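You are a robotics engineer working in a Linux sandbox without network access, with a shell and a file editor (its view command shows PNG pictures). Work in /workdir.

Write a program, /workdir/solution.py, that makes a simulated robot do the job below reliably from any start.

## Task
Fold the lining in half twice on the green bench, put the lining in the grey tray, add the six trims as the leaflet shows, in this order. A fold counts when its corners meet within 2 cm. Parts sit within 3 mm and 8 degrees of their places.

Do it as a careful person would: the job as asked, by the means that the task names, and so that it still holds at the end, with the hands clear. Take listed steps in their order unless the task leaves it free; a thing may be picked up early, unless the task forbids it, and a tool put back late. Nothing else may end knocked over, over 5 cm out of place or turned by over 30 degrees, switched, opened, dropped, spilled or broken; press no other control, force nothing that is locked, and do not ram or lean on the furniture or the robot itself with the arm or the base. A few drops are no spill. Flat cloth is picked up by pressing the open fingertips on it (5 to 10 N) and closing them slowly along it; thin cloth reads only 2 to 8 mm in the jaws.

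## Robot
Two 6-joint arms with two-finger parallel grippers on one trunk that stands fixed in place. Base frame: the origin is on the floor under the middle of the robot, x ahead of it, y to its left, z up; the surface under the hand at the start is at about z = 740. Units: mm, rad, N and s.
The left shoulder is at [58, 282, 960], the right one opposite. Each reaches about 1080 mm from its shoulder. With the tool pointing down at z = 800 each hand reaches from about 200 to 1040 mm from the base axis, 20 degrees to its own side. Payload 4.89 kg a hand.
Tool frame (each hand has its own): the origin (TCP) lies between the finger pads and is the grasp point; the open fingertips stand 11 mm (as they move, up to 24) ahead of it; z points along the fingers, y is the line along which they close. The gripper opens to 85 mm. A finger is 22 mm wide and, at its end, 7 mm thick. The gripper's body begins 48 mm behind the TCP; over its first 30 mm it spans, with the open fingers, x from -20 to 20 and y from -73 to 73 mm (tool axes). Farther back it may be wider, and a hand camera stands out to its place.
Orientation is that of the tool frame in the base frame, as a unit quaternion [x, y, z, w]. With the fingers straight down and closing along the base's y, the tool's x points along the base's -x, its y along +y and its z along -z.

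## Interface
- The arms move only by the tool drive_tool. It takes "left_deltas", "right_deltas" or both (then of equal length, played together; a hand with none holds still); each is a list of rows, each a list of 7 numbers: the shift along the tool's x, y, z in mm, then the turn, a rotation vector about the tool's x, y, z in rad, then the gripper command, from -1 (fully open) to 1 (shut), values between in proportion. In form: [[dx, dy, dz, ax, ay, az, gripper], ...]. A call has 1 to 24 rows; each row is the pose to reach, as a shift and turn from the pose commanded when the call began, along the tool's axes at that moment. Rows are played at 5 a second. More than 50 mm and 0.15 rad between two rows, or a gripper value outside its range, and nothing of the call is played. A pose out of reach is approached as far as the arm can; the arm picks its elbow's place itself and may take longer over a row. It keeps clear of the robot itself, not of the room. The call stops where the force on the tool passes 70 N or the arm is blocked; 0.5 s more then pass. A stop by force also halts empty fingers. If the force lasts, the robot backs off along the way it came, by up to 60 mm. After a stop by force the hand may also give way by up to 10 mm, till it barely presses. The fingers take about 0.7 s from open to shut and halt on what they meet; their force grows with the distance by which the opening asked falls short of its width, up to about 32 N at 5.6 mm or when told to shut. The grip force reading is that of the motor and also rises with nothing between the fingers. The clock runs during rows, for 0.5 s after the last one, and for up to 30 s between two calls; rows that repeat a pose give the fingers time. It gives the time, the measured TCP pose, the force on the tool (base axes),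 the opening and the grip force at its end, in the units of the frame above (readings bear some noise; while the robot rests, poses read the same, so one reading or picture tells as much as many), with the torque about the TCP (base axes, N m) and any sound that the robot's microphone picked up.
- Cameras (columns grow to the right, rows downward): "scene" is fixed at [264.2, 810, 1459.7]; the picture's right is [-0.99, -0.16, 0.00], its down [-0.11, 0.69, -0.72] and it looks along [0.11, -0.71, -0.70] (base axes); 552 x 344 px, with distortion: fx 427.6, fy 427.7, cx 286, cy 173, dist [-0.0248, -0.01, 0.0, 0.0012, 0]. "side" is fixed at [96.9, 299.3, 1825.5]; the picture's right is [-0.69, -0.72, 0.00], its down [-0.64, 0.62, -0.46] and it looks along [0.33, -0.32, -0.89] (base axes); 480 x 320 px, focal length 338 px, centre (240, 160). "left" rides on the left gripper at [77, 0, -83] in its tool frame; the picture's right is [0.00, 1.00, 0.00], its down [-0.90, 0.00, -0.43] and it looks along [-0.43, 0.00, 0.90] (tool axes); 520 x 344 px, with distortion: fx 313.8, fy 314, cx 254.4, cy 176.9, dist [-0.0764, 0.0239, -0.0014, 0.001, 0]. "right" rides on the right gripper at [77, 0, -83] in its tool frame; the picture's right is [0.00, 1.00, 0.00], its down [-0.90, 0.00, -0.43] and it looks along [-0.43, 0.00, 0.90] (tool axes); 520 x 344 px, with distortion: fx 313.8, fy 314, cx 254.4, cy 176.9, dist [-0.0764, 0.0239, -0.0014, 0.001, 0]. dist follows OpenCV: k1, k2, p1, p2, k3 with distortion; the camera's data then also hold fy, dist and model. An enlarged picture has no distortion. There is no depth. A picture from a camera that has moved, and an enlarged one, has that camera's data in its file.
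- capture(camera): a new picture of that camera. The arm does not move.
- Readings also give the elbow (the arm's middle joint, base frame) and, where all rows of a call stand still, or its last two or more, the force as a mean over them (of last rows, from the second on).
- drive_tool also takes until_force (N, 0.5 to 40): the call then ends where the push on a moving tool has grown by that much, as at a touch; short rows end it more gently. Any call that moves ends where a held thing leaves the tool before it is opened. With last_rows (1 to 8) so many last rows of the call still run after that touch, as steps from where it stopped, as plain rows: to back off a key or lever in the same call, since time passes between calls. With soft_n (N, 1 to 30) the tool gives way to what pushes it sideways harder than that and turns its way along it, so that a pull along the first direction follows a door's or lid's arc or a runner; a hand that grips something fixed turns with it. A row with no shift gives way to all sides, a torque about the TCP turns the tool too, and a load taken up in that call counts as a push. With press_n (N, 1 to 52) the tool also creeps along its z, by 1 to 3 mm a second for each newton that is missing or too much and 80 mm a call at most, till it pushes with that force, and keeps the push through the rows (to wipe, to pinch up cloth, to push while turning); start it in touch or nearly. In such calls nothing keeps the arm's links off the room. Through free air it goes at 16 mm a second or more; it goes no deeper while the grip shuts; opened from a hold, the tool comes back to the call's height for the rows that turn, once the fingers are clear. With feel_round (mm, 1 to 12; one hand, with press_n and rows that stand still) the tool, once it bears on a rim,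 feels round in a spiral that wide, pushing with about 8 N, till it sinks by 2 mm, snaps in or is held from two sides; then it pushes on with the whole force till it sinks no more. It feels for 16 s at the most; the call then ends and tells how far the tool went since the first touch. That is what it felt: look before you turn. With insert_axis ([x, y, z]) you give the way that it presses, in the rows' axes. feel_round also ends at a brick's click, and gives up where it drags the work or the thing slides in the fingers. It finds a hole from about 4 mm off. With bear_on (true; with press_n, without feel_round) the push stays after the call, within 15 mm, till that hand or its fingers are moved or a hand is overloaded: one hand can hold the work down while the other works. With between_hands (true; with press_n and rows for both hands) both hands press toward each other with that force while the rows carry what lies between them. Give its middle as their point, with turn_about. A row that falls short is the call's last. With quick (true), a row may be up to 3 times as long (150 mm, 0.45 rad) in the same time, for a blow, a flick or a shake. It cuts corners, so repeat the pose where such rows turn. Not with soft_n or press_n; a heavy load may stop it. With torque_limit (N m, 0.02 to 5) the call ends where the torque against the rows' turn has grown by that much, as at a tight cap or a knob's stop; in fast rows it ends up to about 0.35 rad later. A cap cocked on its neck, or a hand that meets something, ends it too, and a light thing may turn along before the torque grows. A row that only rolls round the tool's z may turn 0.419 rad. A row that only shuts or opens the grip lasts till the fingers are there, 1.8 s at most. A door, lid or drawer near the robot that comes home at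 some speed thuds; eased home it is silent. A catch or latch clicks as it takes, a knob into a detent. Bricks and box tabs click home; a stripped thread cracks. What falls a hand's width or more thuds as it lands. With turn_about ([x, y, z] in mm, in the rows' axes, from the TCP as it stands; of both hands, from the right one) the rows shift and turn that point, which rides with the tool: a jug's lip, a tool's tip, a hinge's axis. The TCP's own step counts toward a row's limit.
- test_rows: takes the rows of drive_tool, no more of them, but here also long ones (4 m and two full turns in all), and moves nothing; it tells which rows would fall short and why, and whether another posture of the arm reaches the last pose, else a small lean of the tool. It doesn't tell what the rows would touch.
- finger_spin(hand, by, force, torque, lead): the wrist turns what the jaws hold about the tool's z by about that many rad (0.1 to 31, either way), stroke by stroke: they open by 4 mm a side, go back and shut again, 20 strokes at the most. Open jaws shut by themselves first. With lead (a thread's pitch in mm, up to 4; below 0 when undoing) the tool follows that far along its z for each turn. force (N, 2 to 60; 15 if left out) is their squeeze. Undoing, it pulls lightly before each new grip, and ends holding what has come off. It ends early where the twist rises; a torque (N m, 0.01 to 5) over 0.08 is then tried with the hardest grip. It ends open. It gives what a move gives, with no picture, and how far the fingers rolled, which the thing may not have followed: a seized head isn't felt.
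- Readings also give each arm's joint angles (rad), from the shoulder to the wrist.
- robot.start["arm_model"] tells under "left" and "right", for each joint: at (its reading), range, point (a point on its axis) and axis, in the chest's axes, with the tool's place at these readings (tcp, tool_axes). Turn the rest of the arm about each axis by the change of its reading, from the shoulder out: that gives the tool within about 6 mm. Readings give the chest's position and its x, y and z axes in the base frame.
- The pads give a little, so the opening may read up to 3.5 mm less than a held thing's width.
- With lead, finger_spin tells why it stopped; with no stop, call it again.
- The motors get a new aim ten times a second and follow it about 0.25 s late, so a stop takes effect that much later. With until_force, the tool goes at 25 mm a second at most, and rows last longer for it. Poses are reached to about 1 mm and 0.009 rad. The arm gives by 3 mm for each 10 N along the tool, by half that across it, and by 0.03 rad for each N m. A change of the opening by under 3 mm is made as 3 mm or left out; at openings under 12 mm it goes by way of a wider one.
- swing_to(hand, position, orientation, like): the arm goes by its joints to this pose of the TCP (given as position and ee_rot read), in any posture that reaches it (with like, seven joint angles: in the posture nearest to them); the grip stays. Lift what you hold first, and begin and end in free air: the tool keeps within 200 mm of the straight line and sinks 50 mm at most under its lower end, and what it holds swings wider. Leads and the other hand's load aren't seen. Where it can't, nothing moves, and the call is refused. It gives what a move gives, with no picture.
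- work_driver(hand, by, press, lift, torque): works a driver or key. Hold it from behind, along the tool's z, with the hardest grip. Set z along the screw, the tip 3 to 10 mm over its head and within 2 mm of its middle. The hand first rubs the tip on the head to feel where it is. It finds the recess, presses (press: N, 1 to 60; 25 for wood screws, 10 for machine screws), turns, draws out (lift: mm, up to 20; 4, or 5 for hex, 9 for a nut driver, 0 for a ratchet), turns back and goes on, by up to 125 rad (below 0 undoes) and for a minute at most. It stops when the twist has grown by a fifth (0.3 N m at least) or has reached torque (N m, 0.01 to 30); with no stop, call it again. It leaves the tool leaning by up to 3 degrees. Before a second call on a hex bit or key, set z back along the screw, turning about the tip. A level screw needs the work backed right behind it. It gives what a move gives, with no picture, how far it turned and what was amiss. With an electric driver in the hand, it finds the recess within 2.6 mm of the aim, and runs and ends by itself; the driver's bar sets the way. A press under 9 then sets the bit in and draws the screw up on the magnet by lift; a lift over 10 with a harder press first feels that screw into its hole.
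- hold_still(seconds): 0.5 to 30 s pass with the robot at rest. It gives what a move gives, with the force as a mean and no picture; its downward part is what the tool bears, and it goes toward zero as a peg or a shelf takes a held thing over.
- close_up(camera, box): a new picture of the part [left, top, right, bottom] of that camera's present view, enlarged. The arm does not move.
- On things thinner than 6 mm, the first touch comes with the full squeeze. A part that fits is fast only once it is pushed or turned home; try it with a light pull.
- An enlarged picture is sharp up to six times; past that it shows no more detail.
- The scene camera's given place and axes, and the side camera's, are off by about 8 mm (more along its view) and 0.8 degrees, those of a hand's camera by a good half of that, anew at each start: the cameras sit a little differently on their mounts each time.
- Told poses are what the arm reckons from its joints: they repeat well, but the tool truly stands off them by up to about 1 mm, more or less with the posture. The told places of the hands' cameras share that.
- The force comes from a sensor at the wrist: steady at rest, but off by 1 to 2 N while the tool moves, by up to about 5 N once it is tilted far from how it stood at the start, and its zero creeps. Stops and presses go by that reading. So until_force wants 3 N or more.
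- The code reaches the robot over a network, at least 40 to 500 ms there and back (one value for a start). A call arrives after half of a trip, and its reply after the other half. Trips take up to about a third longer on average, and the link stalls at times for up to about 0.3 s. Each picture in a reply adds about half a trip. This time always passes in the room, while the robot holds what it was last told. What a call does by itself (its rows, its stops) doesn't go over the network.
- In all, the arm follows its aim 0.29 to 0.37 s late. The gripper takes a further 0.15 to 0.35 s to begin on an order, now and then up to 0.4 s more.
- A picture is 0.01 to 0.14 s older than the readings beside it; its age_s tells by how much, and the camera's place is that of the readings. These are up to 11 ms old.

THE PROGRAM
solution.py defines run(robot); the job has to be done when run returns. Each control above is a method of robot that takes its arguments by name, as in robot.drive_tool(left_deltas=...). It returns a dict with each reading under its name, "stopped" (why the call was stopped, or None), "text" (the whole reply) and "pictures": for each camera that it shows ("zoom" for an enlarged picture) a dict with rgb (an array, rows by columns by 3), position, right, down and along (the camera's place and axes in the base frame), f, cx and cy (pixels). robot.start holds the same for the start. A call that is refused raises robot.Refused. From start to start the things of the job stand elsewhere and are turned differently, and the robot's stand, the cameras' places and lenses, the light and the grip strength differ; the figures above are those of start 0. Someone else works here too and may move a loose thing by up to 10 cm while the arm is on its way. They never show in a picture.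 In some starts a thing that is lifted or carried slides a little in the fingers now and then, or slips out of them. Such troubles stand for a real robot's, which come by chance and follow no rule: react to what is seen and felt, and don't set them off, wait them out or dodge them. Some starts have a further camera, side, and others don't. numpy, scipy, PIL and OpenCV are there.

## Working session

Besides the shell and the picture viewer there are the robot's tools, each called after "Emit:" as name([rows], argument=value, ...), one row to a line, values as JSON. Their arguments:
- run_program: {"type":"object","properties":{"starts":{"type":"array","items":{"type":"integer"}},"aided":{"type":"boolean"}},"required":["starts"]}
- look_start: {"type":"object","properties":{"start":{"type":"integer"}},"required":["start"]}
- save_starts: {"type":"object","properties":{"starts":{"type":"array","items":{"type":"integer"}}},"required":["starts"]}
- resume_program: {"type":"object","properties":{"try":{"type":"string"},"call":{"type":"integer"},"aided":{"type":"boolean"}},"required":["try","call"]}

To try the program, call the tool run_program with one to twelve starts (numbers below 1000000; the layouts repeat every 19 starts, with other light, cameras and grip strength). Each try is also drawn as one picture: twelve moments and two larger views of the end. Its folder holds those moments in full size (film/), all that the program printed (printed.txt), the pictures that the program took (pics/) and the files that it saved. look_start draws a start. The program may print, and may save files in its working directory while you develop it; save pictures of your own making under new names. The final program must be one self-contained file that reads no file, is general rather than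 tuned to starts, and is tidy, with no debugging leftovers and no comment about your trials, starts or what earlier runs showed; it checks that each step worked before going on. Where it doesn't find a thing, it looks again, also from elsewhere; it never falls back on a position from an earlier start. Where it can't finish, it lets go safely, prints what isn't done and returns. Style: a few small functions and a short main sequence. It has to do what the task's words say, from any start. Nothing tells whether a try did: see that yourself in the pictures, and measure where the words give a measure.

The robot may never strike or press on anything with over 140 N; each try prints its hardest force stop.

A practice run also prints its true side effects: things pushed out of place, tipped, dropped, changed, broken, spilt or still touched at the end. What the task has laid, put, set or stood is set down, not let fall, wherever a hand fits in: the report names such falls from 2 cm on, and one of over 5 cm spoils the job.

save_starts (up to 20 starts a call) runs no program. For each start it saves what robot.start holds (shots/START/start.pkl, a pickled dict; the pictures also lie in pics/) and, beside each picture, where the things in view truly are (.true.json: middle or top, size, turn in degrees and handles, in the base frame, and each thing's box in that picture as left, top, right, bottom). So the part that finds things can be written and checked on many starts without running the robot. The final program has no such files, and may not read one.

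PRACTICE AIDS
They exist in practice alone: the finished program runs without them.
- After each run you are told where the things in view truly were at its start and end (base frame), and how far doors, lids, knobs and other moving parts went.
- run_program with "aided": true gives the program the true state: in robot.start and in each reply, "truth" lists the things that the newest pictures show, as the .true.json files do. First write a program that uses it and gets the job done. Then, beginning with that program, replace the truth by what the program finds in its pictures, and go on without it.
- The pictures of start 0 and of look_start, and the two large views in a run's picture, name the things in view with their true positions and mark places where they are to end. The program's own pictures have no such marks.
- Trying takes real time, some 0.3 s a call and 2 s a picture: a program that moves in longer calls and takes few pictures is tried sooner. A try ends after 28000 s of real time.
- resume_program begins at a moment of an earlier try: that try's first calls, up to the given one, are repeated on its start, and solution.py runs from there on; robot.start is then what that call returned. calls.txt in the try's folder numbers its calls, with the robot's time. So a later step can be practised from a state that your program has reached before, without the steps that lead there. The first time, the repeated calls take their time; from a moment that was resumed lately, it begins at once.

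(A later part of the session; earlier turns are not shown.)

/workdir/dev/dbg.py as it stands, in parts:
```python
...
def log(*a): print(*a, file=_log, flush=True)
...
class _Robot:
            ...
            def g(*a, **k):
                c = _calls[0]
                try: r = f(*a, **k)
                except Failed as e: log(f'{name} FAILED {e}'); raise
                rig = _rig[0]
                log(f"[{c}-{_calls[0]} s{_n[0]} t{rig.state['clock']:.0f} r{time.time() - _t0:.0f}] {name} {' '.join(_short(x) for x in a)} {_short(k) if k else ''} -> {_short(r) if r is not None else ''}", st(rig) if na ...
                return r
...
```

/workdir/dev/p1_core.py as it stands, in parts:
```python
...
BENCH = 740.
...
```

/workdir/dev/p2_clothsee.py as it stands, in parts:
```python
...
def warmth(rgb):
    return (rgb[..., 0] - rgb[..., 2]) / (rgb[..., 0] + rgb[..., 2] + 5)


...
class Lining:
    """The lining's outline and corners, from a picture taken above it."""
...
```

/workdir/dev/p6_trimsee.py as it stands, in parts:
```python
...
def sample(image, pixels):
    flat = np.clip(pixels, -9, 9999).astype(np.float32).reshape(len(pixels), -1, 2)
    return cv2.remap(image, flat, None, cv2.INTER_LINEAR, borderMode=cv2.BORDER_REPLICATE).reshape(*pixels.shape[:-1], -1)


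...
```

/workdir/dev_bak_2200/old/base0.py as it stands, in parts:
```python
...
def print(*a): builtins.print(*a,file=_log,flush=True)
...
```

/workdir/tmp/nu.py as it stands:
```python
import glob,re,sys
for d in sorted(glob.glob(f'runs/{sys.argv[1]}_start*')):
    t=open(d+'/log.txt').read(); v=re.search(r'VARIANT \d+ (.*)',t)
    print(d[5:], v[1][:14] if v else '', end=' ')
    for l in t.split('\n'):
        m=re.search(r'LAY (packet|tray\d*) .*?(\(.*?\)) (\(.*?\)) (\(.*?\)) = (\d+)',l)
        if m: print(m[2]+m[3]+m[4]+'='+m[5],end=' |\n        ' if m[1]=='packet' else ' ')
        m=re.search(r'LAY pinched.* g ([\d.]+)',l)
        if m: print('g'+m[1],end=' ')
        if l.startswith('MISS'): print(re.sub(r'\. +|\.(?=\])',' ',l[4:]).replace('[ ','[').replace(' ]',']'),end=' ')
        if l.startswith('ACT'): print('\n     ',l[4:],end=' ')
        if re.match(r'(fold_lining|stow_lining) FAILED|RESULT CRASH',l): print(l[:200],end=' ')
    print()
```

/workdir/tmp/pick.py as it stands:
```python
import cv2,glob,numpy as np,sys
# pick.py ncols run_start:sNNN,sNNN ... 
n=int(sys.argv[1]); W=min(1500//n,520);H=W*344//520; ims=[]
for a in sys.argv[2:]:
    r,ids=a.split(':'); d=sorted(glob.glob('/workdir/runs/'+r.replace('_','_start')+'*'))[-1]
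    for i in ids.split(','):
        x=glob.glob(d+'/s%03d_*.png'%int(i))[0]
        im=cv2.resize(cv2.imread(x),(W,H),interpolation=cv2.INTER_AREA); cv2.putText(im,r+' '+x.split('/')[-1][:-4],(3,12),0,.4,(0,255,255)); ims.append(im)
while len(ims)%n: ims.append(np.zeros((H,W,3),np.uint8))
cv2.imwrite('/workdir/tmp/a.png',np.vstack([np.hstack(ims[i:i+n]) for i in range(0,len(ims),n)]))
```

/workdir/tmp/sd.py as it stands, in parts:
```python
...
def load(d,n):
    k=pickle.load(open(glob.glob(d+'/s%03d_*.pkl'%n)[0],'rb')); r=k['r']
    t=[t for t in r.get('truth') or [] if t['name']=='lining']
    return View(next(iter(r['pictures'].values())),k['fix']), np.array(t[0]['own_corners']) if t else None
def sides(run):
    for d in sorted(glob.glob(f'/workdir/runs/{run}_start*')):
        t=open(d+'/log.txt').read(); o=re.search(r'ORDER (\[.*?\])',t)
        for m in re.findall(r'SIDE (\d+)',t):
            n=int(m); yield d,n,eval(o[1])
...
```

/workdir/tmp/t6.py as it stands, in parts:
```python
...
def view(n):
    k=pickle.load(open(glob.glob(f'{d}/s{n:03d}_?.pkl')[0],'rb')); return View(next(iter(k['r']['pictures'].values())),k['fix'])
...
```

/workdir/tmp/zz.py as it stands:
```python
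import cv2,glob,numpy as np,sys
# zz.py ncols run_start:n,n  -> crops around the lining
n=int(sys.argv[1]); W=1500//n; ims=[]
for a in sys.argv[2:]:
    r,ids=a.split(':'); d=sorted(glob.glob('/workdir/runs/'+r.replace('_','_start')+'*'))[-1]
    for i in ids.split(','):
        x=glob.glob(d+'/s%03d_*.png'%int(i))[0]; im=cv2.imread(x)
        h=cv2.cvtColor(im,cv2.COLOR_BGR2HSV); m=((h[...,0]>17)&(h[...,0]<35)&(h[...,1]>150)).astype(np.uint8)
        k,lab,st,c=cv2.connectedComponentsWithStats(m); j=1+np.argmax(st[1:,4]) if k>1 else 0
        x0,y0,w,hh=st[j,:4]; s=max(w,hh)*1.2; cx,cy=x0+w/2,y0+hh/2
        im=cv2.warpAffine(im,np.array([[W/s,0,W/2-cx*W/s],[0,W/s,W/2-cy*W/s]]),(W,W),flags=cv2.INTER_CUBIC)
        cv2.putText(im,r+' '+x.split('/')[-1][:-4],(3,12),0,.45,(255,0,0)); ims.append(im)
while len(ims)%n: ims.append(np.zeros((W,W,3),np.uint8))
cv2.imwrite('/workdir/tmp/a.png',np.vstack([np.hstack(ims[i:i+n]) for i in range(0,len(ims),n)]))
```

Emit:
run_program(starts=[1140,1141,1142,1143,1144,1145,1146,1147,1148,1149,1150,1151], aided=true)

```text
start 1140: the program ran to its end; ended at 493 s after 273 calls; force stops 0; side effects: none; picture: runs/099_start1140/film.png
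truly, at the start (base frame, mm): lining middle [407.0, -355.0, 753.0], its own corners [[380.0, -401.0, 741.0], [317.0, -346.0, 741.0], [362.0, -203.0, 741.0], [522.0, -416.0, 741.0]], 38% lying open; green bench top [620.0, 125.0, 740.0], turned 90.0 degrees; grey tray top [360.0, 170.0, 746.0], turned -90.0 degrees; small webbing roll middle [540.0, 433.0, 761.0], turned -9.0 degrees; small thread cone middle [465.0, 446.0, 788.0], turned -84.0 degrees; zip tape roll middle [418.0, 368.0, 764.0], turned -84.0 degrees; wound bobbin middle [406.0, 421.0, 755.0], turned 35.0 degrees; wound bobbin middle [357.0, 361.0, 755.0], turned -50.0 degrees; strap buckle middle [247.0, 392.0, 755.0], turned 75.0 degrees; tray leaflet middle [690.0, -10.0, 873.0], turned -90.0 degrees; grey tray middle [420.0, 170.0, 774.0], turned -90.0 degrees; trims board middle [399.0, 401.0, 747.0], turned -84.0 degrees; roll of pouch cloth middle [854.0, -400.0, 782.0], turned -180.0 degrees
truly, at the end (base frame, mm): lining middle [354.0, 167.0, 750.0], its own corners [[399.0, 73.0, 747.0], [392.0, 72.0, 747.0], [423.0, 96.0, 747.0], [396.0, 74.0, 748.0]], 26% lying open; green bench top [620.0, 125.0, 740.0], turned 90.0 degrees; grey tray top [360.0, 170.0, 746.0], turned -90.0 degrees; small webbing roll middle [540.0, 433.0, 761.0], turned -9.0 degrees; small thread cone middle [465.0, 446.0, 788.0], turned -84.0 degrees; zip tape roll middle [418.0, 368.0, 764.0], turned -84.0 degrees; wound bobbin middle [406.0, 421.0, 755.0], turned 35.0 degrees; wound bobbin middle [357.0, 361.0, 755.0], turned -50.0 degrees; strap buckle middle [247.0, 392.0, 755.0], turned 75.0 degrees; grey tray middle [420.0, 170.0, 774.0], turned -90.0 degrees; tray leaflet middle [690.0, -10.0, 873.0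], turned -90.0 degrees; trims board middle [399.0, 401.0, 747.0], turned -84.0 degrees

start 1141: the program ran to its end; ended at 385 s after 191 calls; force stops 0; side effects: none; picture: runs/099_start1141/film.png
truly, at the start (base frame, mm): lining middle [535.0, -412.0, 753.0], its own corners [[493.0, -449.0, 741.0], [447.0, -378.0, 741.0], [543.0, -260.0, 741.0], [619.0, -509.0, 741.0]], 39% lying open; green bench top [670.0, 75.0, 740.0], turned 90.0 degrees; grey tray top [410.0, 120.0, 746.0], turned -90.0 degrees; small webbing roll middle [586.0, 300.0, 761.0], turned -94.0 degrees; small thread cone middle [585.0, 474.0, 759.0], turned 177.0 degrees; zip tape roll middle [476.0, 308.0, 764.0], turned -94.0 degrees; wound bobbin middle [457.0, 366.0, 755.0], turned 154.0 degrees; wound bobbin middle [401.0, 367.0, 755.0], turned 131.0 degrees; strap buckle middle [313.0, 347.0, 757.0], turned -23.0 degrees; grey tray middle [470.0, 120.0, 774.0], turned -90.0 degrees; tray leaflet middle [740.0, -60.0, 873.0], turned -90.0 degrees; trims board middle [464.0, 344.0, 747.0], turned -94.0 degrees; roll of pouch cloth middle [904.0, -450.0, 782.0], turned -180.0 degrees
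truly, at the end (base frame, mm): lining middle [415.0, 132.0, 750.0], its own corners [[481.0, 51.0, 747.0], [481.0, 52.0, 750.0], [473.0, 48.0, 749.0], [483.0, 53.0, 748.0]], 25% lying open; grey tray top [410.0, 120.0, 746.0], turned -90.0 degrees; small webbing roll middle [586.0, 300.0, 761.0], turned -94.0 degrees; small thread cone middle [585.0, 474.0, 759.0], turned 177.0 degrees; zip tape roll middle [476.0, 308.0, 764.0], turned -94.0 degrees; wound bobbin middle [457.0, 366.0, 755.0], turned 154.0 degrees; wound bobbin middle [401.0, 367.0, 755.0], turned 131.0 degrees; strap buckle middle [313.0, 347.0, 757.0], turned -23.0 degrees; grey tray middle [470.0, 120.0, 774.0], turned -90.0 degrees; tray leaflet middle [740.0, -60.0, 873.0], turned -90.0 degrees; trims board middle [464.0, 344.0, 747.0], turned -94.0 degrees

start 1142: the program ran to its end; ended at 419 s after 209 calls; force stops 0; side effects: none; picture: runs/099_start1142/film.png
truly, at the start (base frame, mm): lining middle [426.0, -448.0, 758.0], its own corners [[394.0, -480.0, 741.0], [342.0, -437.0, 755.0], [368.0, -394.0, 745.0], [524.0, -515.0, 741.0]], 27% lying open; green bench top [620.0, 125.0, 740.0], turned 90.0 degrees; grey tray top [360.0, 170.0, 746.0], turned -90.0 degrees; small webbing roll middle [582.0, 346.0, 760.0], turned -114.0 degrees; small thread cone middle [529.0, 421.0, 788.0], turned 93.0 degrees; zip tape roll middle [418.0, 372.0, 764.0], turned -18.0 degrees; wound bobbin middle [312.0, 428.0, 755.0], turned -132.0 degrees; wound bobbin middle [407.0, 433.0, 755.0], turned 87.0 degrees; strap buckle middle [295.0, 350.0, 759.0], turned 19.0 degrees; trims board middle [415.0, 390.0, 747.0], turned -90.0 degrees; grey tray middle [420.0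, 170.0, 774.0], turned -90.0 degrees; tray leaflet middle [690.0, -10.0, 873.0], turned -90.0 degrees; roll of pouch cloth middle [854.0, -400.0, 782.0], turned -180.0 degrees
truly, at the end (base frame, mm): lining middle [348.0, 145.0, 750.0], its own corners [[389.0, 50.0, 747.0], [402.0, 58.0, 750.0], [389.0, 53.0, 748.0], [396.0, 59.0, 748.0]], 25% lying open; green bench top [620.0, 125.0, 740.0], turned 90.0 degrees; grey tray top [360.0, 170.0, 746.0], turned -90.0 degrees; small webbing roll middle [582.0, 346.0, 760.0], turned -114.0 degrees; small thread cone middle [529.0, 421.0, 788.0], turned 93.0 degrees; zip tape roll middle [418.0, 372.0, 764.0], turned -18.0 degrees; wound bobbin middle [312.0, 428.0, 755.0], turned -132.0 degrees; wound bobbin middle [407.0, 433.0, 755.0], turned 87.0 degrees; strap buckle middle [295.0, 350.0, 759.0], turned 19.0 degrees; grey tray middle [420.0, 170.0, 774.0], turned -90.0 degrees; tray leaflet middle [690.0, -10.0, 873.0], turned -90.0 degrees; trims board middle [415.0, 390.0, 747.0], turned -90.0 degrees

start 1143: the program ran to its end; ended at 400 s after 207 calls; force stops 0; side effects: none; picture: runs/099_start1143/film.png
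truly, at the start (base frame, mm): lining middle [524.0, -470.0, 755.0], its own corners [[510.0, -512.0, 741.0], [435.0, -485.0, 744.0], [473.0, -320.0, 741.0], [630.0, -528.0, 741.0]], 36% lying open; green bench top [720.0, 25.0, 740.0], turned 90.0 degrees; grey tray top [460.0, 70.0, 746.0], turned -90.0 degrees; small webbing roll middle [608.0, 373.0, 760.0], turned -4.0 degrees; small thread cone middle [434.0, 339.0, 788.0], turned 68.0 degrees; zip tape roll middle [547.0, 258.0, 764.0], turned -88.0 degrees; wound bobbin middle [497.0, 314.0, 755.0], turned 154.0 degrees; wound bobbin middle [479.0, 265.0, 755.0], turned -88.0 degrees; strap buckle middle [360.0, 263.0, 753.0], turned -165.0 degrees; grey tray middle [520.0, 70.0, 774.0], turned -90.0 degrees; trims board middle [531.0, 292.0, 747.0], turned -88.0 degrees; tray leaflet middle [790.0, -110.0, 873.0], turned -90.0 degrees
truly, at the end (base frame, mm): lining middle [454.0, 79.0, 750.0], its own corners [[525.0, 8.0, 751.0], [525.0, 4.0, 748.0], [530.0, 6.0, 748.0], [527.0, 8.0, 747.0]], 24% lying open; green bench top [720.0, 25.0, 740.0], turned 90.0 degrees; grey tray top [460.0, 70.0, 746.0], turned -90.0 degrees; small webbing roll middle [608.0, 373.0, 760.0], turned -4.0 degrees; small thread cone middle [434.0, 339.0, 788.0], turned 68.0 degrees; zip tape roll middle [547.0, 258.0, 764.0], turned -88.0 degrees; wound bobbin middle [497.0, 314.0, 755.0], turned 154.0 degrees; wound bobbin middle [479.0, 265.0, 755.0], turned -88.0 degrees; strap buckle middle [360.0, 263.0, 753.0], turned -165.0 degrees; grey tray middle [520.0, 70.0, 774.0], turned -90.0 degrees; tray leaflet middle [790.0, -110.0, 873.0], turned -90.0 degrees; trims board middle [531.0, 292.0, 747.0], turned -88.0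 degrees

start 1144: the program ran to its end; ended at 413 s after 212 calls; force stops 0; side effects: none; picture: runs/099_start1144/film.png
truly, at the start (base frame, mm): lining middle [366.0, -433.0, 759.0], its own corners [[320.0, -468.0, 741.0], [298.0, -389.0, 747.0], [323.0, -369.0, 760.0], [451.0, -514.0, 741.0]], 27% lying open; green bench top [620.0, 125.0, 740.0], turned 90.0 degrees; grey tray top [360.0, 170.0, 746.0], turned -90.0 degrees; small webbing roll middle [543.0, 357.0, 761.0], turned 56.0 degrees; small thread cone middle [482.0, 448.0, 788.0], turned -81.0 degrees; zip tape roll middle [435.0, 351.0, 764.0], turned 38.0 degrees; wound bobbin middle [394.0, 424.0, 755.0], turned -47.0 degrees; wound bobbin middle [351.0, 334.0, 755.0], turned 75.0 degrees; strap buckle middle [274.0, 421.0, 759.0], turned -33.0 degrees; tray leaflet middle [691.0, -38.0, 873.0], turned -90.0 degrees; trims board middle [396.0, 383.0, 747.0], turned -91.0 degrees; grey tray middle [420.0, 170.0, 774.0], turned -90.0 degrees
truly, at the end (base frame, mm): lining middle [359.0, 141.0, 750.0], its own corners [[402.0, 50.0, 746.0], [411.0, 56.0, 750.0], [408.0, 52.0, 749.0], [409.0, 55.0, 748.0]], 26% lying open; green bench top [620.0, 125.0, 740.0], turned 90.0 degrees; grey tray top [360.0, 170.0, 746.0], turned -90.0 degrees; small webbing roll middle [543.0, 357.0, 761.0], turned 56.0 degrees; small thread cone middle [482.0, 448.0, 788.0], turned -81.0 degrees; zip tape roll middle [435.0, 351.0, 764.0], turned 38.0 degrees; wound bobbin middle [394.0, 424.0, 755.0], turned -47.0 degrees; wound bobbin middle [351.0, 334.0, 755.0], turned 75.0 degrees; strap buckle middle [274.0, 421.0, 759.0], turned -33.0 degrees; grey tray middle [420.0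, 170.0, 774.0], turned -90.0 degrees; tray leaflet middle [691.0, -38.0, 873.0], turned -90.0 degrees; trims board middle [396.0, 383.0, 747.0], turned -91.0 degrees

start 1145: the program ran to its end; ended at 514 s after 255 calls; force stops 0; side effects: none; picture: runs/099_start1145/film.png
truly, at the start (base frame, mm): lining middle [456.0, -364.0, 753.0], its own corners [[418.0, -397.0, 741.0], [369.0, -333.0, 741.0], [444.0, -219.0, 741.0], [556.0, -455.0, 741.0]], 38% lying open; green bench top [620.0, 125.0, 740.0], turned 90.0 degrees; grey tray top [360.0, 170.0, 746.0], turned -90.0 degrees; small webbing roll middle [545.0, 360.0, 761.0], turned -87.0 degrees; small thread cone middle [517.0, 528.0, 759.0], turned -20.0 degrees; zip tape roll middle [421.0, 362.0, 764.0], turned 98.0 degrees; wound bobbin middle [363.0, 426.0, 755.0], turned -87.0 degrees; wound bobbin middle [336.0, 363.0, 755.0], turned 163.0 degrees; strap buckle middle [274.0, 382.0, 758.0], turned 118.0 degrees; tray leaflet middle [690.0, -10.0, 873.0], turned -90.0 degrees; grey tray middle [420.0, 170.0, 774.0], turned -90.0 degrees; trims board middle [418.0, 389.0, 747.0], turned -87.0 degrees; roll of pouch cloth middle [854.0, -400.0, 782.0], turned -180.0 degrees
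truly, at the end (base frame, mm): lining middle [350.0, 191.0, 752.0], its own corners [[415.0, 112.0, 747.0], [408.0, 127.0, 750.0], [422.0, 109.0, 747.0], [418.0, 128.0, 747.0]], 24% lying open; green bench top [620.0, 125.0, 740.0], turned 90.0 degrees; grey tray top [360.0, 170.0, 746.0], turned -90.0 degrees; small webbing roll middle [545.0, 360.0, 761.0], turned -87.0 degrees; small thread cone middle [517.0, 528.0, 759.0], turned -20.0 degrees; zip tape roll middle [421.0, 362.0, 764.0], turned 98.0 degrees; wound bobbin middle [363.0, 426.0, 755.0], turned -87.0 degrees; wound bobbin middle [336.0, 363.0, 755.0], turned 163.0 degrees; strap buckle middle [274.0, 382.0, 758.0], turned 118.0 degrees; grey tray middle [420.0, 170.0, 774.0], turned -90.0 degrees; tray leaflet middle [690.0, -10.0, 873.0], turned -90.0 degrees; trims board middle [418.0, 389.0, 747.0], turned -87.0 degrees

start 1146: the program ran to its end; ended at 557 s after 268 calls; force stops 0; side effects: none; picture: runs/099_start1146/film.png
truly, at the start (base frame, mm): lining middle [458.0, -534.0, 754.0], its own corners [[429.0, -572.0, 741.0], [367.0, -522.0, 742.0], [404.0, -438.0, 749.0], [570.0, -592.0, 741.0]], 33% lying open; green bench top [620.0, 25.0, 740.0], turned 90.0 degrees; grey tray top [360.0, 70.0, 746.0], turned -90.0 degrees; small webbing roll middle [564.0, 312.0, 761.0], turned 98.0 degrees; small thread cone middle [442.0, 431.0, 759.0], turned -173.0 degrees; zip tape roll middle [418.0, 240.0, 764.0], turned -80.0 degrees; wound bobbin middle [317.0, 251.0, 755.0], turned -170.0 degrees; wound bobbin middle [321.0, 328.0, 755.0], turned 23.0 degrees; strap buckle middle [245.0, 306.0, 752.0], turned -90.0 degrees; grey tray middle [420.0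, 70.0, 774.0], turned -90.0 degrees; trims board middle [415.0, 290.0, 747.0], turned -90.0 degrees; roll of pouch cloth middle [854.0, -500.0, 782.0], turned -180.0 degrees; tray leaflet middle [690.0, -110.0, 873.0], turned -90.0 degrees; roll of pouch cloth middle [969.0, -510.0, 790.0], turned -180.0 degrees
truly, at the end (base frame, mm): lining middle [356.0, 81.0, 749.0], its own corners [[415.0, -6.0, 747.0], [411.0, -11.0, 747.0], [411.0, -2.0, 750.0], [415.0, -4.0, 748.0]], 26% lying open; green bench top [620.0, 25.0, 740.0], turned 90.0 degrees; grey tray top [360.0, 70.0, 746.0], turned -90.0 degrees; small webbing roll middle [564.0, 312.0, 761.0], turned 98.0 degrees; small thread cone middle [442.0, 431.0, 759.0], turned -173.0 degrees; zip tape roll middle [418.0, 240.0, 764.0], turned -80.0 degrees; wound bobbin middle [317.0, 251.0, 755.0], turned -170.0 degrees; wound bobbin middle [321.0, 328.0, 755.0], turned 23.0 degrees; strap buckle middle [245.0, 306.0, 752.0], turned -90.0 degrees; grey tray middle [420.0, 70.0, 774.0], turned -90.0 degrees; tray leaflet middle [690.0, -110.0, 873.0], turned -90.0 degrees; trims board middle [415.0, 290.0, 747.0], turned -90.0 degrees

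start 1147: the program ran to its end; ended at 477 s after 221 calls; force stops 0; side effects: none; picture: runs/099_start1147/film.png
truly, at the start (base frame, mm): lining middle [359.0, -552.0, 758.0], its own corners [[320.0, -564.0, 741.0], [282.0, -499.0, 750.0], [344.0, -476.0, 791.0], [409.0, -661.0, 741.0]], 29% lying open; green bench top [620.0, 25.0, 740.0], turned 90.0 degrees; grey tray top [360.0, 70.0, 746.0], turned -90.0 degrees; small webbing roll middle [563.0, 351.0, 761.0], turned -111.0 degrees; small thread cone middle [469.0, 332.0, 788.0], turned -87.0 degrees; zip tape roll middle [418.0, 257.0, 764.0], turned -87.0 degrees; wound bobbin middle [400.0, 317.0, 755.0], turned -38.0 degrees; wound bobbin middle [350.0, 264.0, 755.0], turned -87.0 degrees; strap buckle middle [271.0, 353.0, 755.0], turned 64.0 degrees; tray leaflet middle [690.0, -110.0, 873.0], turned -90.0 degrees; grey tray middle [420.0, 70.0, 774.0], turned -90.0 degrees; trims board middle [401.0, 291.0, 747.0], turned -87.0 degrees
truly, at the end (base frame, mm): lining middle [364.0, 89.0, 750.0], its own corners [[437.0, 17.0, 750.0], [435.0, 17.0, 749.0], [440.0, 16.0, 748.0], [437.0, 17.0, 747.0]], 24% lying open; green bench top [620.0, 25.0, 740.0], turned 90.0 degrees; grey tray top [360.0, 70.0, 746.0], turned -90.0 degrees; small webbing roll middle [563.0, 351.0, 761.0], turned -111.0 degrees; small thread cone middle [469.0, 332.0, 788.0], turned -87.0 degrees; zip tape roll middle [418.0, 257.0, 764.0], turned -87.0 degrees; wound bobbin middle [400.0, 317.0, 755.0], turned -38.0 degrees; wound bobbin middle [350.0, 264.0, 755.0], turned -87.0 degrees; strap buckle middle [271.0, 353.0, 755.0], turned 64.0 degrees; grey tray middle [420.0, 70.0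, 774.0], turned -90.0 degrees; tray leaflet middle [690.0, -110.0, 873.0], turned -90.0 degrees; trims board middle [401.0, 291.0, 747.0], turned -87.0 degrees

start 1148: the program ran to its end; ended at 217 s after 116 calls; force stops 0; side effects: none; picture: runs/099_start1148/film.png
truly, at the start (base frame, mm): lining middle [442.0, -526.0, 756.0], its own corners [[397.0, -546.0, 741.0], [368.0, -474.0, 748.0], [443.0, -446.0, 747.0], [493.0, -634.0, 741.0]], 32% lying open; green bench top [670.0, 75.0, 740.0], turned 90.0 degrees; grey tray top [410.0, 120.0, 746.0], turned -90.0 degrees; small webbing roll middle [634.0, 401.0, 759.0], turned -174.0 degrees; small thread cone middle [489.0, 402.0, 788.0], turned -18.0 degrees; zip tape roll middle [480.0, 305.0, 764.0], turned -90.0 degrees; wound bobbin middle [418.0, 344.0, 755.0], turned 171.0 degrees; wound bobbin middle [373.0, 383.0, 755.0], turned -103.0 degrees; strap buckle middle [565.0, 313.0, 755.0], turned 3.0 degrees; grey tray middle [470.0, 120.0, 774.0], turned -90.0 degrees; tray leaflet middle [740.0, -60.0, 873.0], turned -90.0 degrees; trims board middle [465.0, 340.0, 747.0], turned -90.0 degrees; roll of pouch cloth middle [904.0, -450.0, 782.0], turned -180.0 degrees
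truly, at the end (base frame, mm): lining middle [442.0, -233.0, 745.0], its own corners [[510.0, -385.0, 741.0], [473.0, -81.0, 741.0], [503.0, -67.0, 741.0], [512.0, -382.0, 741.0]], 44% lying open; green bench top [670.0, 75.0, 740.0], turned 90.0 degrees; grey tray top [410.0, 120.0, 746.0], turned -90.0 degrees; small webbing roll middle [634.0, 401.0, 759.0], turned -174.0 degrees; small thread cone middle [489.0, 402.0, 788.0], turned -18.0 degrees; zip tape roll middle [480.0, 305.0, 764.0], turned -90.0 degrees; wound bobbin middle [418.0, 344.0, 755.0], turned 171.0 degrees; wound bobbin middle [373.0, 383.0, 755.0], turned -103.0 degrees; strap buckle middle [565.0, 313.0, 755.0], turned 3.0 degrees; tray leaflet middle [740.0, -60.0, 873.0], turned -90.0 degrees; grey tray middle [470.0, 120.0, 774.0], turned -90.0 degrees; trims board middle [465.0, 340.0, 747.0], turned -90.0 degrees
Stopped, as the corners of the lining were not found. Not done: fold the lining, put it in the tray, add the webbing roll, add the thread cone, add the zip tape roll, add the bobbin, add the bobbin, add the buckle.

start 1149: the program ran to its end; ended at 337 s after 185 calls; force stops 0; side effects: none; picture: runs/099_start1149/film.png
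truly, at the start (base frame, mm): lining middle [388.0, -389.0, 755.0], its own corners [[360.0, -418.0, 741.0], [299.0, -371.0, 745.0], [355.0, -286.0, 741.0], [481.0, -476.0, 741.0]], 32% lying open; green bench top [620.0, 175.0, 740.0], turned 90.0 degrees; grey tray top [360.0, 220.0, 746.0], turned -90.0 degrees; small webbing roll middle [570.0, 451.0, 761.0], turned 163.0 degrees; small thread cone middle [461.0, 476.0, 788.0], turned -113.0 degrees; zip tape roll middle [417.0, 391.0, 764.0], turned -4.0 degrees; wound bobbin middle [399.0, 465.0, 755.0], turned 105.0 degrees; wound bobbin middle [362.0, 415.0, 755.0], turned -90.0 degrees; strap buckle middle [279.0, 424.0, 759.0], turned 163.0 degrees; tray leaflet middle [690.0, 40.0, 873.0], turned -90.0 degrees; trims board middle [415.0, 440.0, 747.0], turned -90.0 degrees; grey tray middle [420.0, 220.0, 774.0], turned -90.0 degrees; roll of pouch cloth middle [854.0, -350.0, 782.0], turned -180.0 degrees
truly, at the end (base frame, mm): lining middle [353.0, 217.0, 750.0], its own corners [[426.0, 150.0, 747.0], [422.0, 142.0, 749.0], [428.0, 144.0, 749.0], [427.0, 148.0, 748.0]], 24% lying open; green bench top [620.0, 175.0, 740.0], turned 90.0 degrees; grey tray top [360.0, 220.0, 746.0], turned -90.0 degrees; small webbing roll middle [570.0, 451.0, 761.0], turned 163.0 degrees; small thread cone middle [461.0, 476.0, 788.0], turned -113.0 degrees; zip tape roll middle [417.0, 391.0, 764.0], turned -4.0 degrees; wound bobbin middle [399.0, 465.0, 755.0], turned 105.0 degrees; wound bobbin middle [362.0, 415.0, 755.0], turned -90.0 degrees; strap buckle middle [279.0, 424.0, 759.0], turned 163.0 degrees; grey tray middle [420.0, 220.0, 774.0], turned -90.0 degrees; tray leaflet middle [690.0, 40.0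, 873.0], turned -90.0 degrees; trims board middle [415.0, 440.0, 747.0], turned -90.0 degrees

start 1150: the program ran to its end; ended at 367 s after 185 calls; force stops 0; side effects: none; picture: runs/099_start1150/film.png
truly, at the start (base frame, mm): lining middle [487.0, -411.0, 754.0], its own corners [[447.0, -431.0, 741.0], [411.0, -368.0, 745.0], [550.0, -257.0, 741.0], [549.0, -514.0, 741.0]], 37% lying open; green bench top [670.0, 75.0, 740.0], turned 90.0 degrees; grey tray top [410.0, 120.0, 746.0], turned -90.0 degrees; small webbing roll middle [603.0, 414.0, 760.0], turned 78.0 degrees; small thread cone middle [338.0, 397.0, 788.0], turned 24.0 degrees; zip tape roll middle [472.0, 302.0, 764.0], turned -90.0 degrees; wound bobbin middle [466.0, 378.0, 755.0], turned 28.0 degrees; wound bobbin middle [405.0, 376.0, 755.0], turned 53.0 degrees; strap buckle middle [303.0, 286.0, 755.0], turned 1.0 degrees; grey tray middle [470.0, 120.0, 774.0], turned -90.0 degrees; tray leaflet middle [740.0, -60.0, 873.0], turned -90.0 degrees; trims board middle [457.0, 337.0, 747.0], turned -90.0 degrees; roll of pouch cloth middle [904.0, -450.0, 782.0], turned -180.0 degrees
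truly, at the end (base frame, mm): lining middle [409.0, 131.0, 751.0], its own corners [[488.0, 73.0, 747.0], [484.0, 63.0, 749.0], [484.0, 56.0, 747.0], [492.0, 81.0, 748.0]], 25% lying open; green bench top [670.0, 75.0, 740.0], turned 90.0 degrees; grey tray top [410.0, 120.0, 746.0], turned -90.0 degrees; small webbing roll middle [603.0, 414.0, 760.0], turned 78.0 degrees; small thread cone middle [338.0, 397.0, 788.0], turned 24.0 degrees; zip tape roll middle [472.0, 302.0, 764.0], turned -90.0 degrees; wound bobbin middle [466.0, 378.0, 755.0], turned 28.0 degrees; wound bobbin middle [405.0, 376.0, 755.0], turned 53.0 degrees; strap buckle middle [303.0, 286.0, 755.0], turned 1.0 degrees; grey tray middle [470.0, 120.0, 774.0], turned -90.0 degrees; tray leaflet middle [740.0, -60.0, 873.0], turned -90.0 degrees; trims board middle [457.0, 337.0, 747.0], turned -90.0 degrees

start 1151: the program ran to its end; ended at 412 s after 218 calls; force stops 1, the hardest at 70 N; side effects: none; picture: runs/099_start1151/film.png
truly, at the start (base frame, mm): lining middle [388.0, -415.0, 755.0], its own corners [[344.0, -440.0, 741.0], [321.0, -399.0, 762.0], [378.0, -278.0, 741.0], [446.0, -497.0, 742.0]], 33% lying open; green bench top [620.0, 125.0, 740.0], turned 90.0 degrees; grey tray top [360.0, 170.0, 746.0], turned -90.0 degrees; small webbing roll middle [564.0, 363.0, 761.0], turned -71.0 degrees; small thread cone middle [534.0, 444.0, 788.0], turned 84.0 degrees; zip tape roll middle [414.0, 367.0, 764.0], turned -91.0 degrees; wound bobbin middle [392.0, 429.0, 755.0], turned -50.0 degrees; wound bobbin middle [346.0, 378.0, 755.0], turned -91.0 degrees; strap buckle middle [249.0, 362.0, 755.0], turned 133.0 degrees; tray leaflet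 middle [690.0, -10.0, 873.0], turned -90.0 degrees; grey tray middle [420.0, 170.0, 774.0], turned -90.0 degrees; trims board middle [400.0, 402.0, 747.0], turned -91.0 degrees; roll of pouch cloth middle [854.0, -400.0, 782.0], turned -180.0 degrees
truly, at the end (base frame, mm): lining middle [344.0, 151.0, 752.0], its own corners [[394.0, 61.0, 748.0], [389.0, 57.0, 748.0], [405.0, 80.0, 748.0], [404.0, 87.0, 748.0]], 24% lying open; green bench top [620.0, 125.0, 740.0], turned 90.0 degrees; grey tray top [360.0, 170.0, 746.0], turned -90.0 degrees; small webbing roll middle [564.0, 363.0, 761.0], turned -71.0 degrees; small thread cone middle [534.0, 444.0, 788.0], turned 84.0 degrees; zip tape roll middle [414.0, 367.0, 764.0], turned -91.0 degrees; wound bobbin middle [392.0, 429.0, 755.0], turned -50.0 degrees; wound bobbin middle [346.0, 378.0, 755.0], turned -91.0 degrees; strap buckle middle [249.0, 362.0, 755.0], turned 133.0 degrees; grey tray middle [420.0, 170.0, 774.0], turned -90.0 degrees; tray leaflet middle [690.0, -10.0, 873.0], turned -90.0 degrees; trims board middle [400.0, 402.0, 747.0], turned -91.0 degrees
```

```bash
cd /workdir; python3 tmp/nu.py 099 | sed 's/ err / e/; s/ at / @/; s/ rot / r/'
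```

```text
099_start1140 {'wrong': 0, ' (4,-3)(1,0)(4,1)=5 |
        (6,3)(3,6)(19,43)=46  [11 30] e[-3 -12] @[1 26] r-2 
      r g1.7 (5,4)(3,6)(18,40)=45  [6 19] e[-8 -20] @[-2 24] r-9 
      r g1.7 (6,2)(2,3)(17,41)=45  [1 41] e[-1 1] @[-7 19] r-14 
      s (6,3)(3,3)(21,33)=39  [8 17] e[-8 -15] @[-5 0] r-19 
099_start1141 {'wrong': 1, ' (5,5)(-5,-4)(8,12)=21 |
        (3,5)(-6,-1)(4,16)=20  [1 20] e[1 3] @[1 26] r-4 
      s (2,2)(-8,-4)(0,1)=11  [5 6] e[3 2] @[3 15] r-6 
099_start1142 {'wrong': 1, ' (8,4)(1,0)(11,16)=25 |
        (4,13)(-3,12)(12,34)=36  [7 32] e[-1 -2] @[2 21] r0 
      s (5,12)(-3,12)(14,33)=35  [8 30] e[-1 -2] @[-1 1] r-7 
      r g2.4 (4,10)(-12,4)(2,24)=24  [-0 26] e[0 -0] @[-4 -23] r-19 
      r g2.0 (4,11)(-1,3)(10,12)=15  [10 14] e[-0 2] @[-16 -25] r-19 
099_start1143 {'wrong': 0, ' (7,-2)(3,-2)(6,0)=7 |
        (3,-2)(-3,-3)(10,12)=20  [8 16] e[-0 2] @[-3 12] r4 
      r g2.4 (3,-2)(-2,-4)(-2,0)=6  [0 8] e[3 6] @[-7 10] r0 
099_start1144 {'wrong': 1, ' (3,1)(-2,1)(6,17)=19 |
        (6,11)(2,13)(9,31)=32  [3 31] e[-2 -1] @[0 18] r-1 
      s (5,12)(1,13)(10,32)=33  [4 30] e[-2 -1] @[-0 -3] r-7 
      r g2.4 (4,11)(2,12)(-1,22)=22  [0 24] e[5 2] @[ 0 -19] r-14 
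      r g2.0 (5,7)(5,4)(7,8)=11  [11 7] e[-1 -5] @[-6 -29] r-18 
099_start1145 {'wrong': 1, ' (4,2)(6,1)(12,11)=21 |
        (3,14)(0,-4)(8,16)=22  [9 16] e[1 -3] @[1 29] r-6 
      r g2.0 (1,17)(1,-2)(-6,9)=19  [0 11] e[6 -2] @[-10 24] r-7 
      r g2.0 (1,16)(7,-2)(-9,14)=23  [0 10] e[13 -9] @[-13 19] r-6 
099_start1146 {'wrong': 0, ' (-1,-4)(-2,1)(3,1)=7 |
        (3,7)(3,9)(14,26)=29  [11 22] e[-1 -1] @[2 25] r-2 
      r g1.6 (4,7)(3,10)(5,23)=23  [2 13] e[-2 -8] @[-3 15] r-9 
      r g1.9 (3,6)(2,9)(-3,13)=13  [2 12] e[4 1] @[-8 13] r-11 
      s (3,6)(2,8)(-2,9)=9  [3 9] e[4 3] @[-6 14] r-13 
099_start1147 {'wrong': 0, ' (3,-2)(-3,-3)(0,-3)=6 |
        (3,-1)(-2,0)(0,0)=5  [1 2] e[1 0] @[1 24] r0 
099_start1148 {'wrong': 1, ' fold_lining FAILED the corners of the lining were not found 
099_start1149 {'wrong': 1, ' (1,1)(-1,-3)(11,11)=19 |
        (0,2)(-1,-2)(4,17)=19  [4 18] e[-0 -0] @[0 22] r5 
      s (0,-2)(-2,-6)(3,9)=16  [5 14] e[0 -0] @[0 8] r2 
      r g3.1 (0,-2)(0,-5)(-4,-1)=5  [4 10] e[5 4] @[-8 3] r1 
      r g1.7 (1,-2)(2,-6)(-4,-8)=9  [4 2] e[6 1] @[-9 -3] r0 
099_start1150 {'wrong': 1, ' (3,5)(-11,-13)(6,7)=26 |
        (4,8)(-12,-17)(7,12)=35  [7 28] e[-0 -1] @[2 20] r5 
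      r g2.4 (4,8)(-5,-17)(-5,-10)=26  [3 10] e[3 3] @[-3 9] r3 
099_start1151 {'wrong': 1, ' (4,4)(-4,-4)(11,12)=22 |
        (3,29)(-2,26)(3,41)=41  [1 41] e[1 -1] @[-7 11] r-8 
      r g2.1 (4,28)(2,24)(4,25)=28  [1 30] e[0 4] @[-12 -11] r-17 
      r g2.3 (3,28)(6,21)(-4,-5)=33  [7 2] e[4 -0] @[-25 -28] r-15 
```

```bash
cd /workdir; grep -n "SIDE" runs/099_start114[06]/log.txt | tr '\n' ' '; python3 - <<'E'
import re,os
a=[int(x) for x in re.findall(r'SIDE (\d+)',open('/workdir/runs/099_start1140/log.txt').read())]
os.system('python3 tmp/pick.py 3 099_1140:'+','.join(map(str,[a[0]-1,a[0],a[0]+1,a[1]-1,a[1],a[2],a[2]-1,a[3]-1,a[3]])))
E
```

```text
runs/099_start1140/log.txt:86:SIDE 47 runs/099_start1140/log.txt:94:SIDE 50 runs/099_start1140/log.txt:102:SIDE 53 runs/099_start1140/log.txt:107:SIDE 55 runs/099_start1146/log.txt:82:SIDE 47 runs/099_start1146/log.txt:90:SIDE 50 runs/099_start1146/log.txt:98:SIDE 53 runs/099_start1146/log.txt:104:SIDE 55 
```

View /workdir/tmp/a.png

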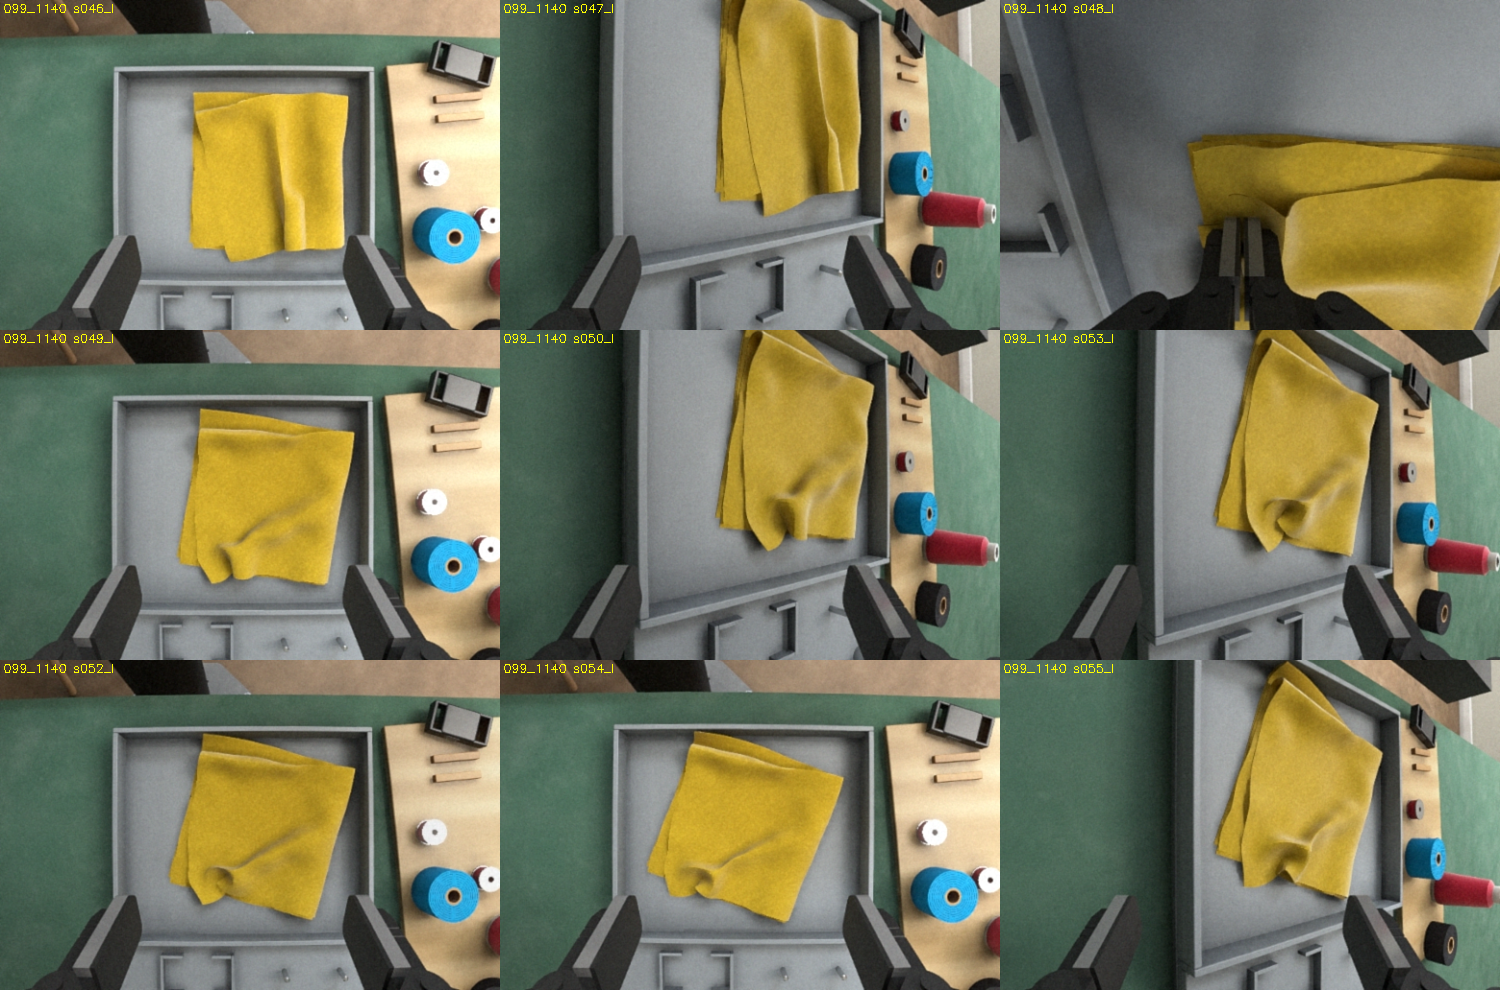

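```bash
cd /workdir; cat > tmp/det.py <<'E'
exec(open('/workdir/tmp/sd.py').read().split("if __name__")[0])
from scipy.stats import theilslopes
def inner(view, packet):
    square = np.c_[packet.ahead, packet.across]
    outline = (packet.outline - packet.middle) @ square
    front, side = outline[:, 0].max(), outline[outline[:, 0] > 40, 1].min()
    xs, ys = np.meshgrid(front + np.arange(-50, -4), side + np.arange(-5, 70, 0.5), indexing='ij')
    pixels = view.pixels(np.insert(packet.middle + np.stack([xs, ys], -1) @ square.T, 2, BENCH + 10, -1))
    shade = ndimage.gaussian_filter(sample(view.shade(0.4), pixels), (2, 0.5, 0))
    dark = ndimage.grey_closing(shade[..., 1], (1, 9)) - shade[..., 1]
    on_cloth = ndimage.minimum_filter(warmth(np.exp(shade)), (1, 9)) > 0.2
    lines = (dark > 0.05) & (dark == ndimage.maximum_filter(dark, (1, 7))) & on_cloth
    return np.where(lines, ys, side).max(1)-side, side
E_=[]
for run in sys.argv[1:]:
    for d,n,o in sides(run):
        v,c=load(d,n); top,_=load(d,n-1); p=Lining(top,750); c=c[o]; R=np.c_[p.ahead,p.across]
        e,side=inner(v,p); q=c[:,:2]@R; t=q[3,1]-q[:,1].min(); x=np.arange(-50,-4)
        f=theilslopes(e[2:34],x[2:34]); g=theilslopes(e[10:40],x[10:40])
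        est=[np.median(e[2:32])+2,np.percentile(e[2:40],80),np.median(e[22:38])+2,f[1]+f[0]*-8+1,g[1]+g[0]*-8+1]
        E_.append(np.array(est)-t)
        if np.abs(E_[-1]).max()>6: print(d[-4:],n,round(t),np.round(E_[-1]),e[::4].astype(int))
E_=np.array(E_); print(len(E_),E_.mean(0).round(1),E_.std(0).round(1),np.percentile(abs(E_),90,0).round(1))
E
python3 tmp/det.py 096 099; for r in 734 753 829; do grep "RESULT flat" runs/091_start$r/log.txt | cut -c1-120; grep -B2 "RESULT flat" runs/091_start$r/log.txt | grep -o "s[0-9]* t[0-9]* r[0-9]*. find_lining"; done
```

```text
1125 45 29 [ -7.  -5.  -7. -13.  -8.] [28 26 24 24 19 20 20 20 20 20 23  0]
1125 51 17 [ -0.  -2. -15.  -5.  -5.] [21 21 14 15 15 14 13  0 17  0  0  0]
1128 41 53 [-7. -6. -4. -4. -4.] [44 43 43 44 44 44 45 46 46 47 48  0]
1128 43 51 [-6. -7. -5. -5. -4.] [41 41 42 42 42 43 43 44 44 45 45  0]
1133 45 14 [  9.   7. -12.   8. -13.] [21 21 21 21 21 21  0  0  0  0  0  0]
1133 47 12 [-10.   6. -10. -12. -11.] [18 18 18  0  0  0  0  0  0  0  0  0]
1140 47 43 [-13. -10.  -8.  -5.  -5.] [23 24 25 26 27 29 30 32 33 33 34  0]
1140 50 40 [-21.  21.  19. -17. -17.] [13 14 15 16 17 17 56 58 61 61  0  0]
1140 53 41 [ 0. 20. 18. 47. 29.] [69 14 15 16 38 56 51 52 61 62  0  0]
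1140 55 33 [-16.  24.  26. -11. -12.] [13 14 14 15 15 15 59 57 63 20  0  0]
1142 44 24 [ 2. 10. 11. 11.  1.] [19 20 21 23  0 35 34 34  0  0 27 27]
1142 47 12 [3. 3. 4. 7. 0.] [ 8  8  9 10 12 15 14 14  0  0  0  0]
1144 48 8 [-1.  5. -6. -5. -7.] [ 5  5  0  0  0 14 15 13  0  0  0  0]
1145 49 11 [0. 1. 1. 5. 7.] [ 4  4  5  8 11 11 10  8  8  8 62 11]
1145 52 16 [-7. 34. 36. 10.  1.] [ 0  0  1  4  7  8 49  8 55  0  0  0]
1146 50 23 [-10.  -9. -10. -16. -10.] [16 15 13 12 11 10 10 10 12 15 17 18]
1149 41 4 [6. 6. 4. 6. 1.] [ 3  4  6  9 12 10  9  7  6  6  6  6]
1151 46 25 [ 5.  6.  5. 14.  2.] [17 17 22 24 28 32 31 29 27 26 26 26]
62 [-1.6  0.5  0.4 -0.7 -1.9] [4.8 7.5 7.8 8.2 5.6] [ 7.   8.5 11.3 10.9  8. ]
RESULT flat [[460, -615, 742], [356, -332, 741], [529, -322, 742], [752, -503, 741]] sides [312, 301, 173, 287] open 0.8
s21 t133 r195] find_lining
RESULT flat [[476, -541, 741], [343, -328, 741], [514, -289, 741], [758, -444, 741]] sides [298, 251, 175, 289] open 0.8
s21 t130 r197] find_lining
RESULT flat [[397, -497, 740], [355, -215, 741], [520, -242, 743], [685, -489, 741]] sides [288, 285, 167, 297] open 0.8
s19 t138 r172] find_lining
```

```bash
cd /workdir; python3 tmp/zz.py 4 091_734:15,17,21 091_753:21 091_829:15,19 091_772:20 091_715:20
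```

```text
(no output)
```

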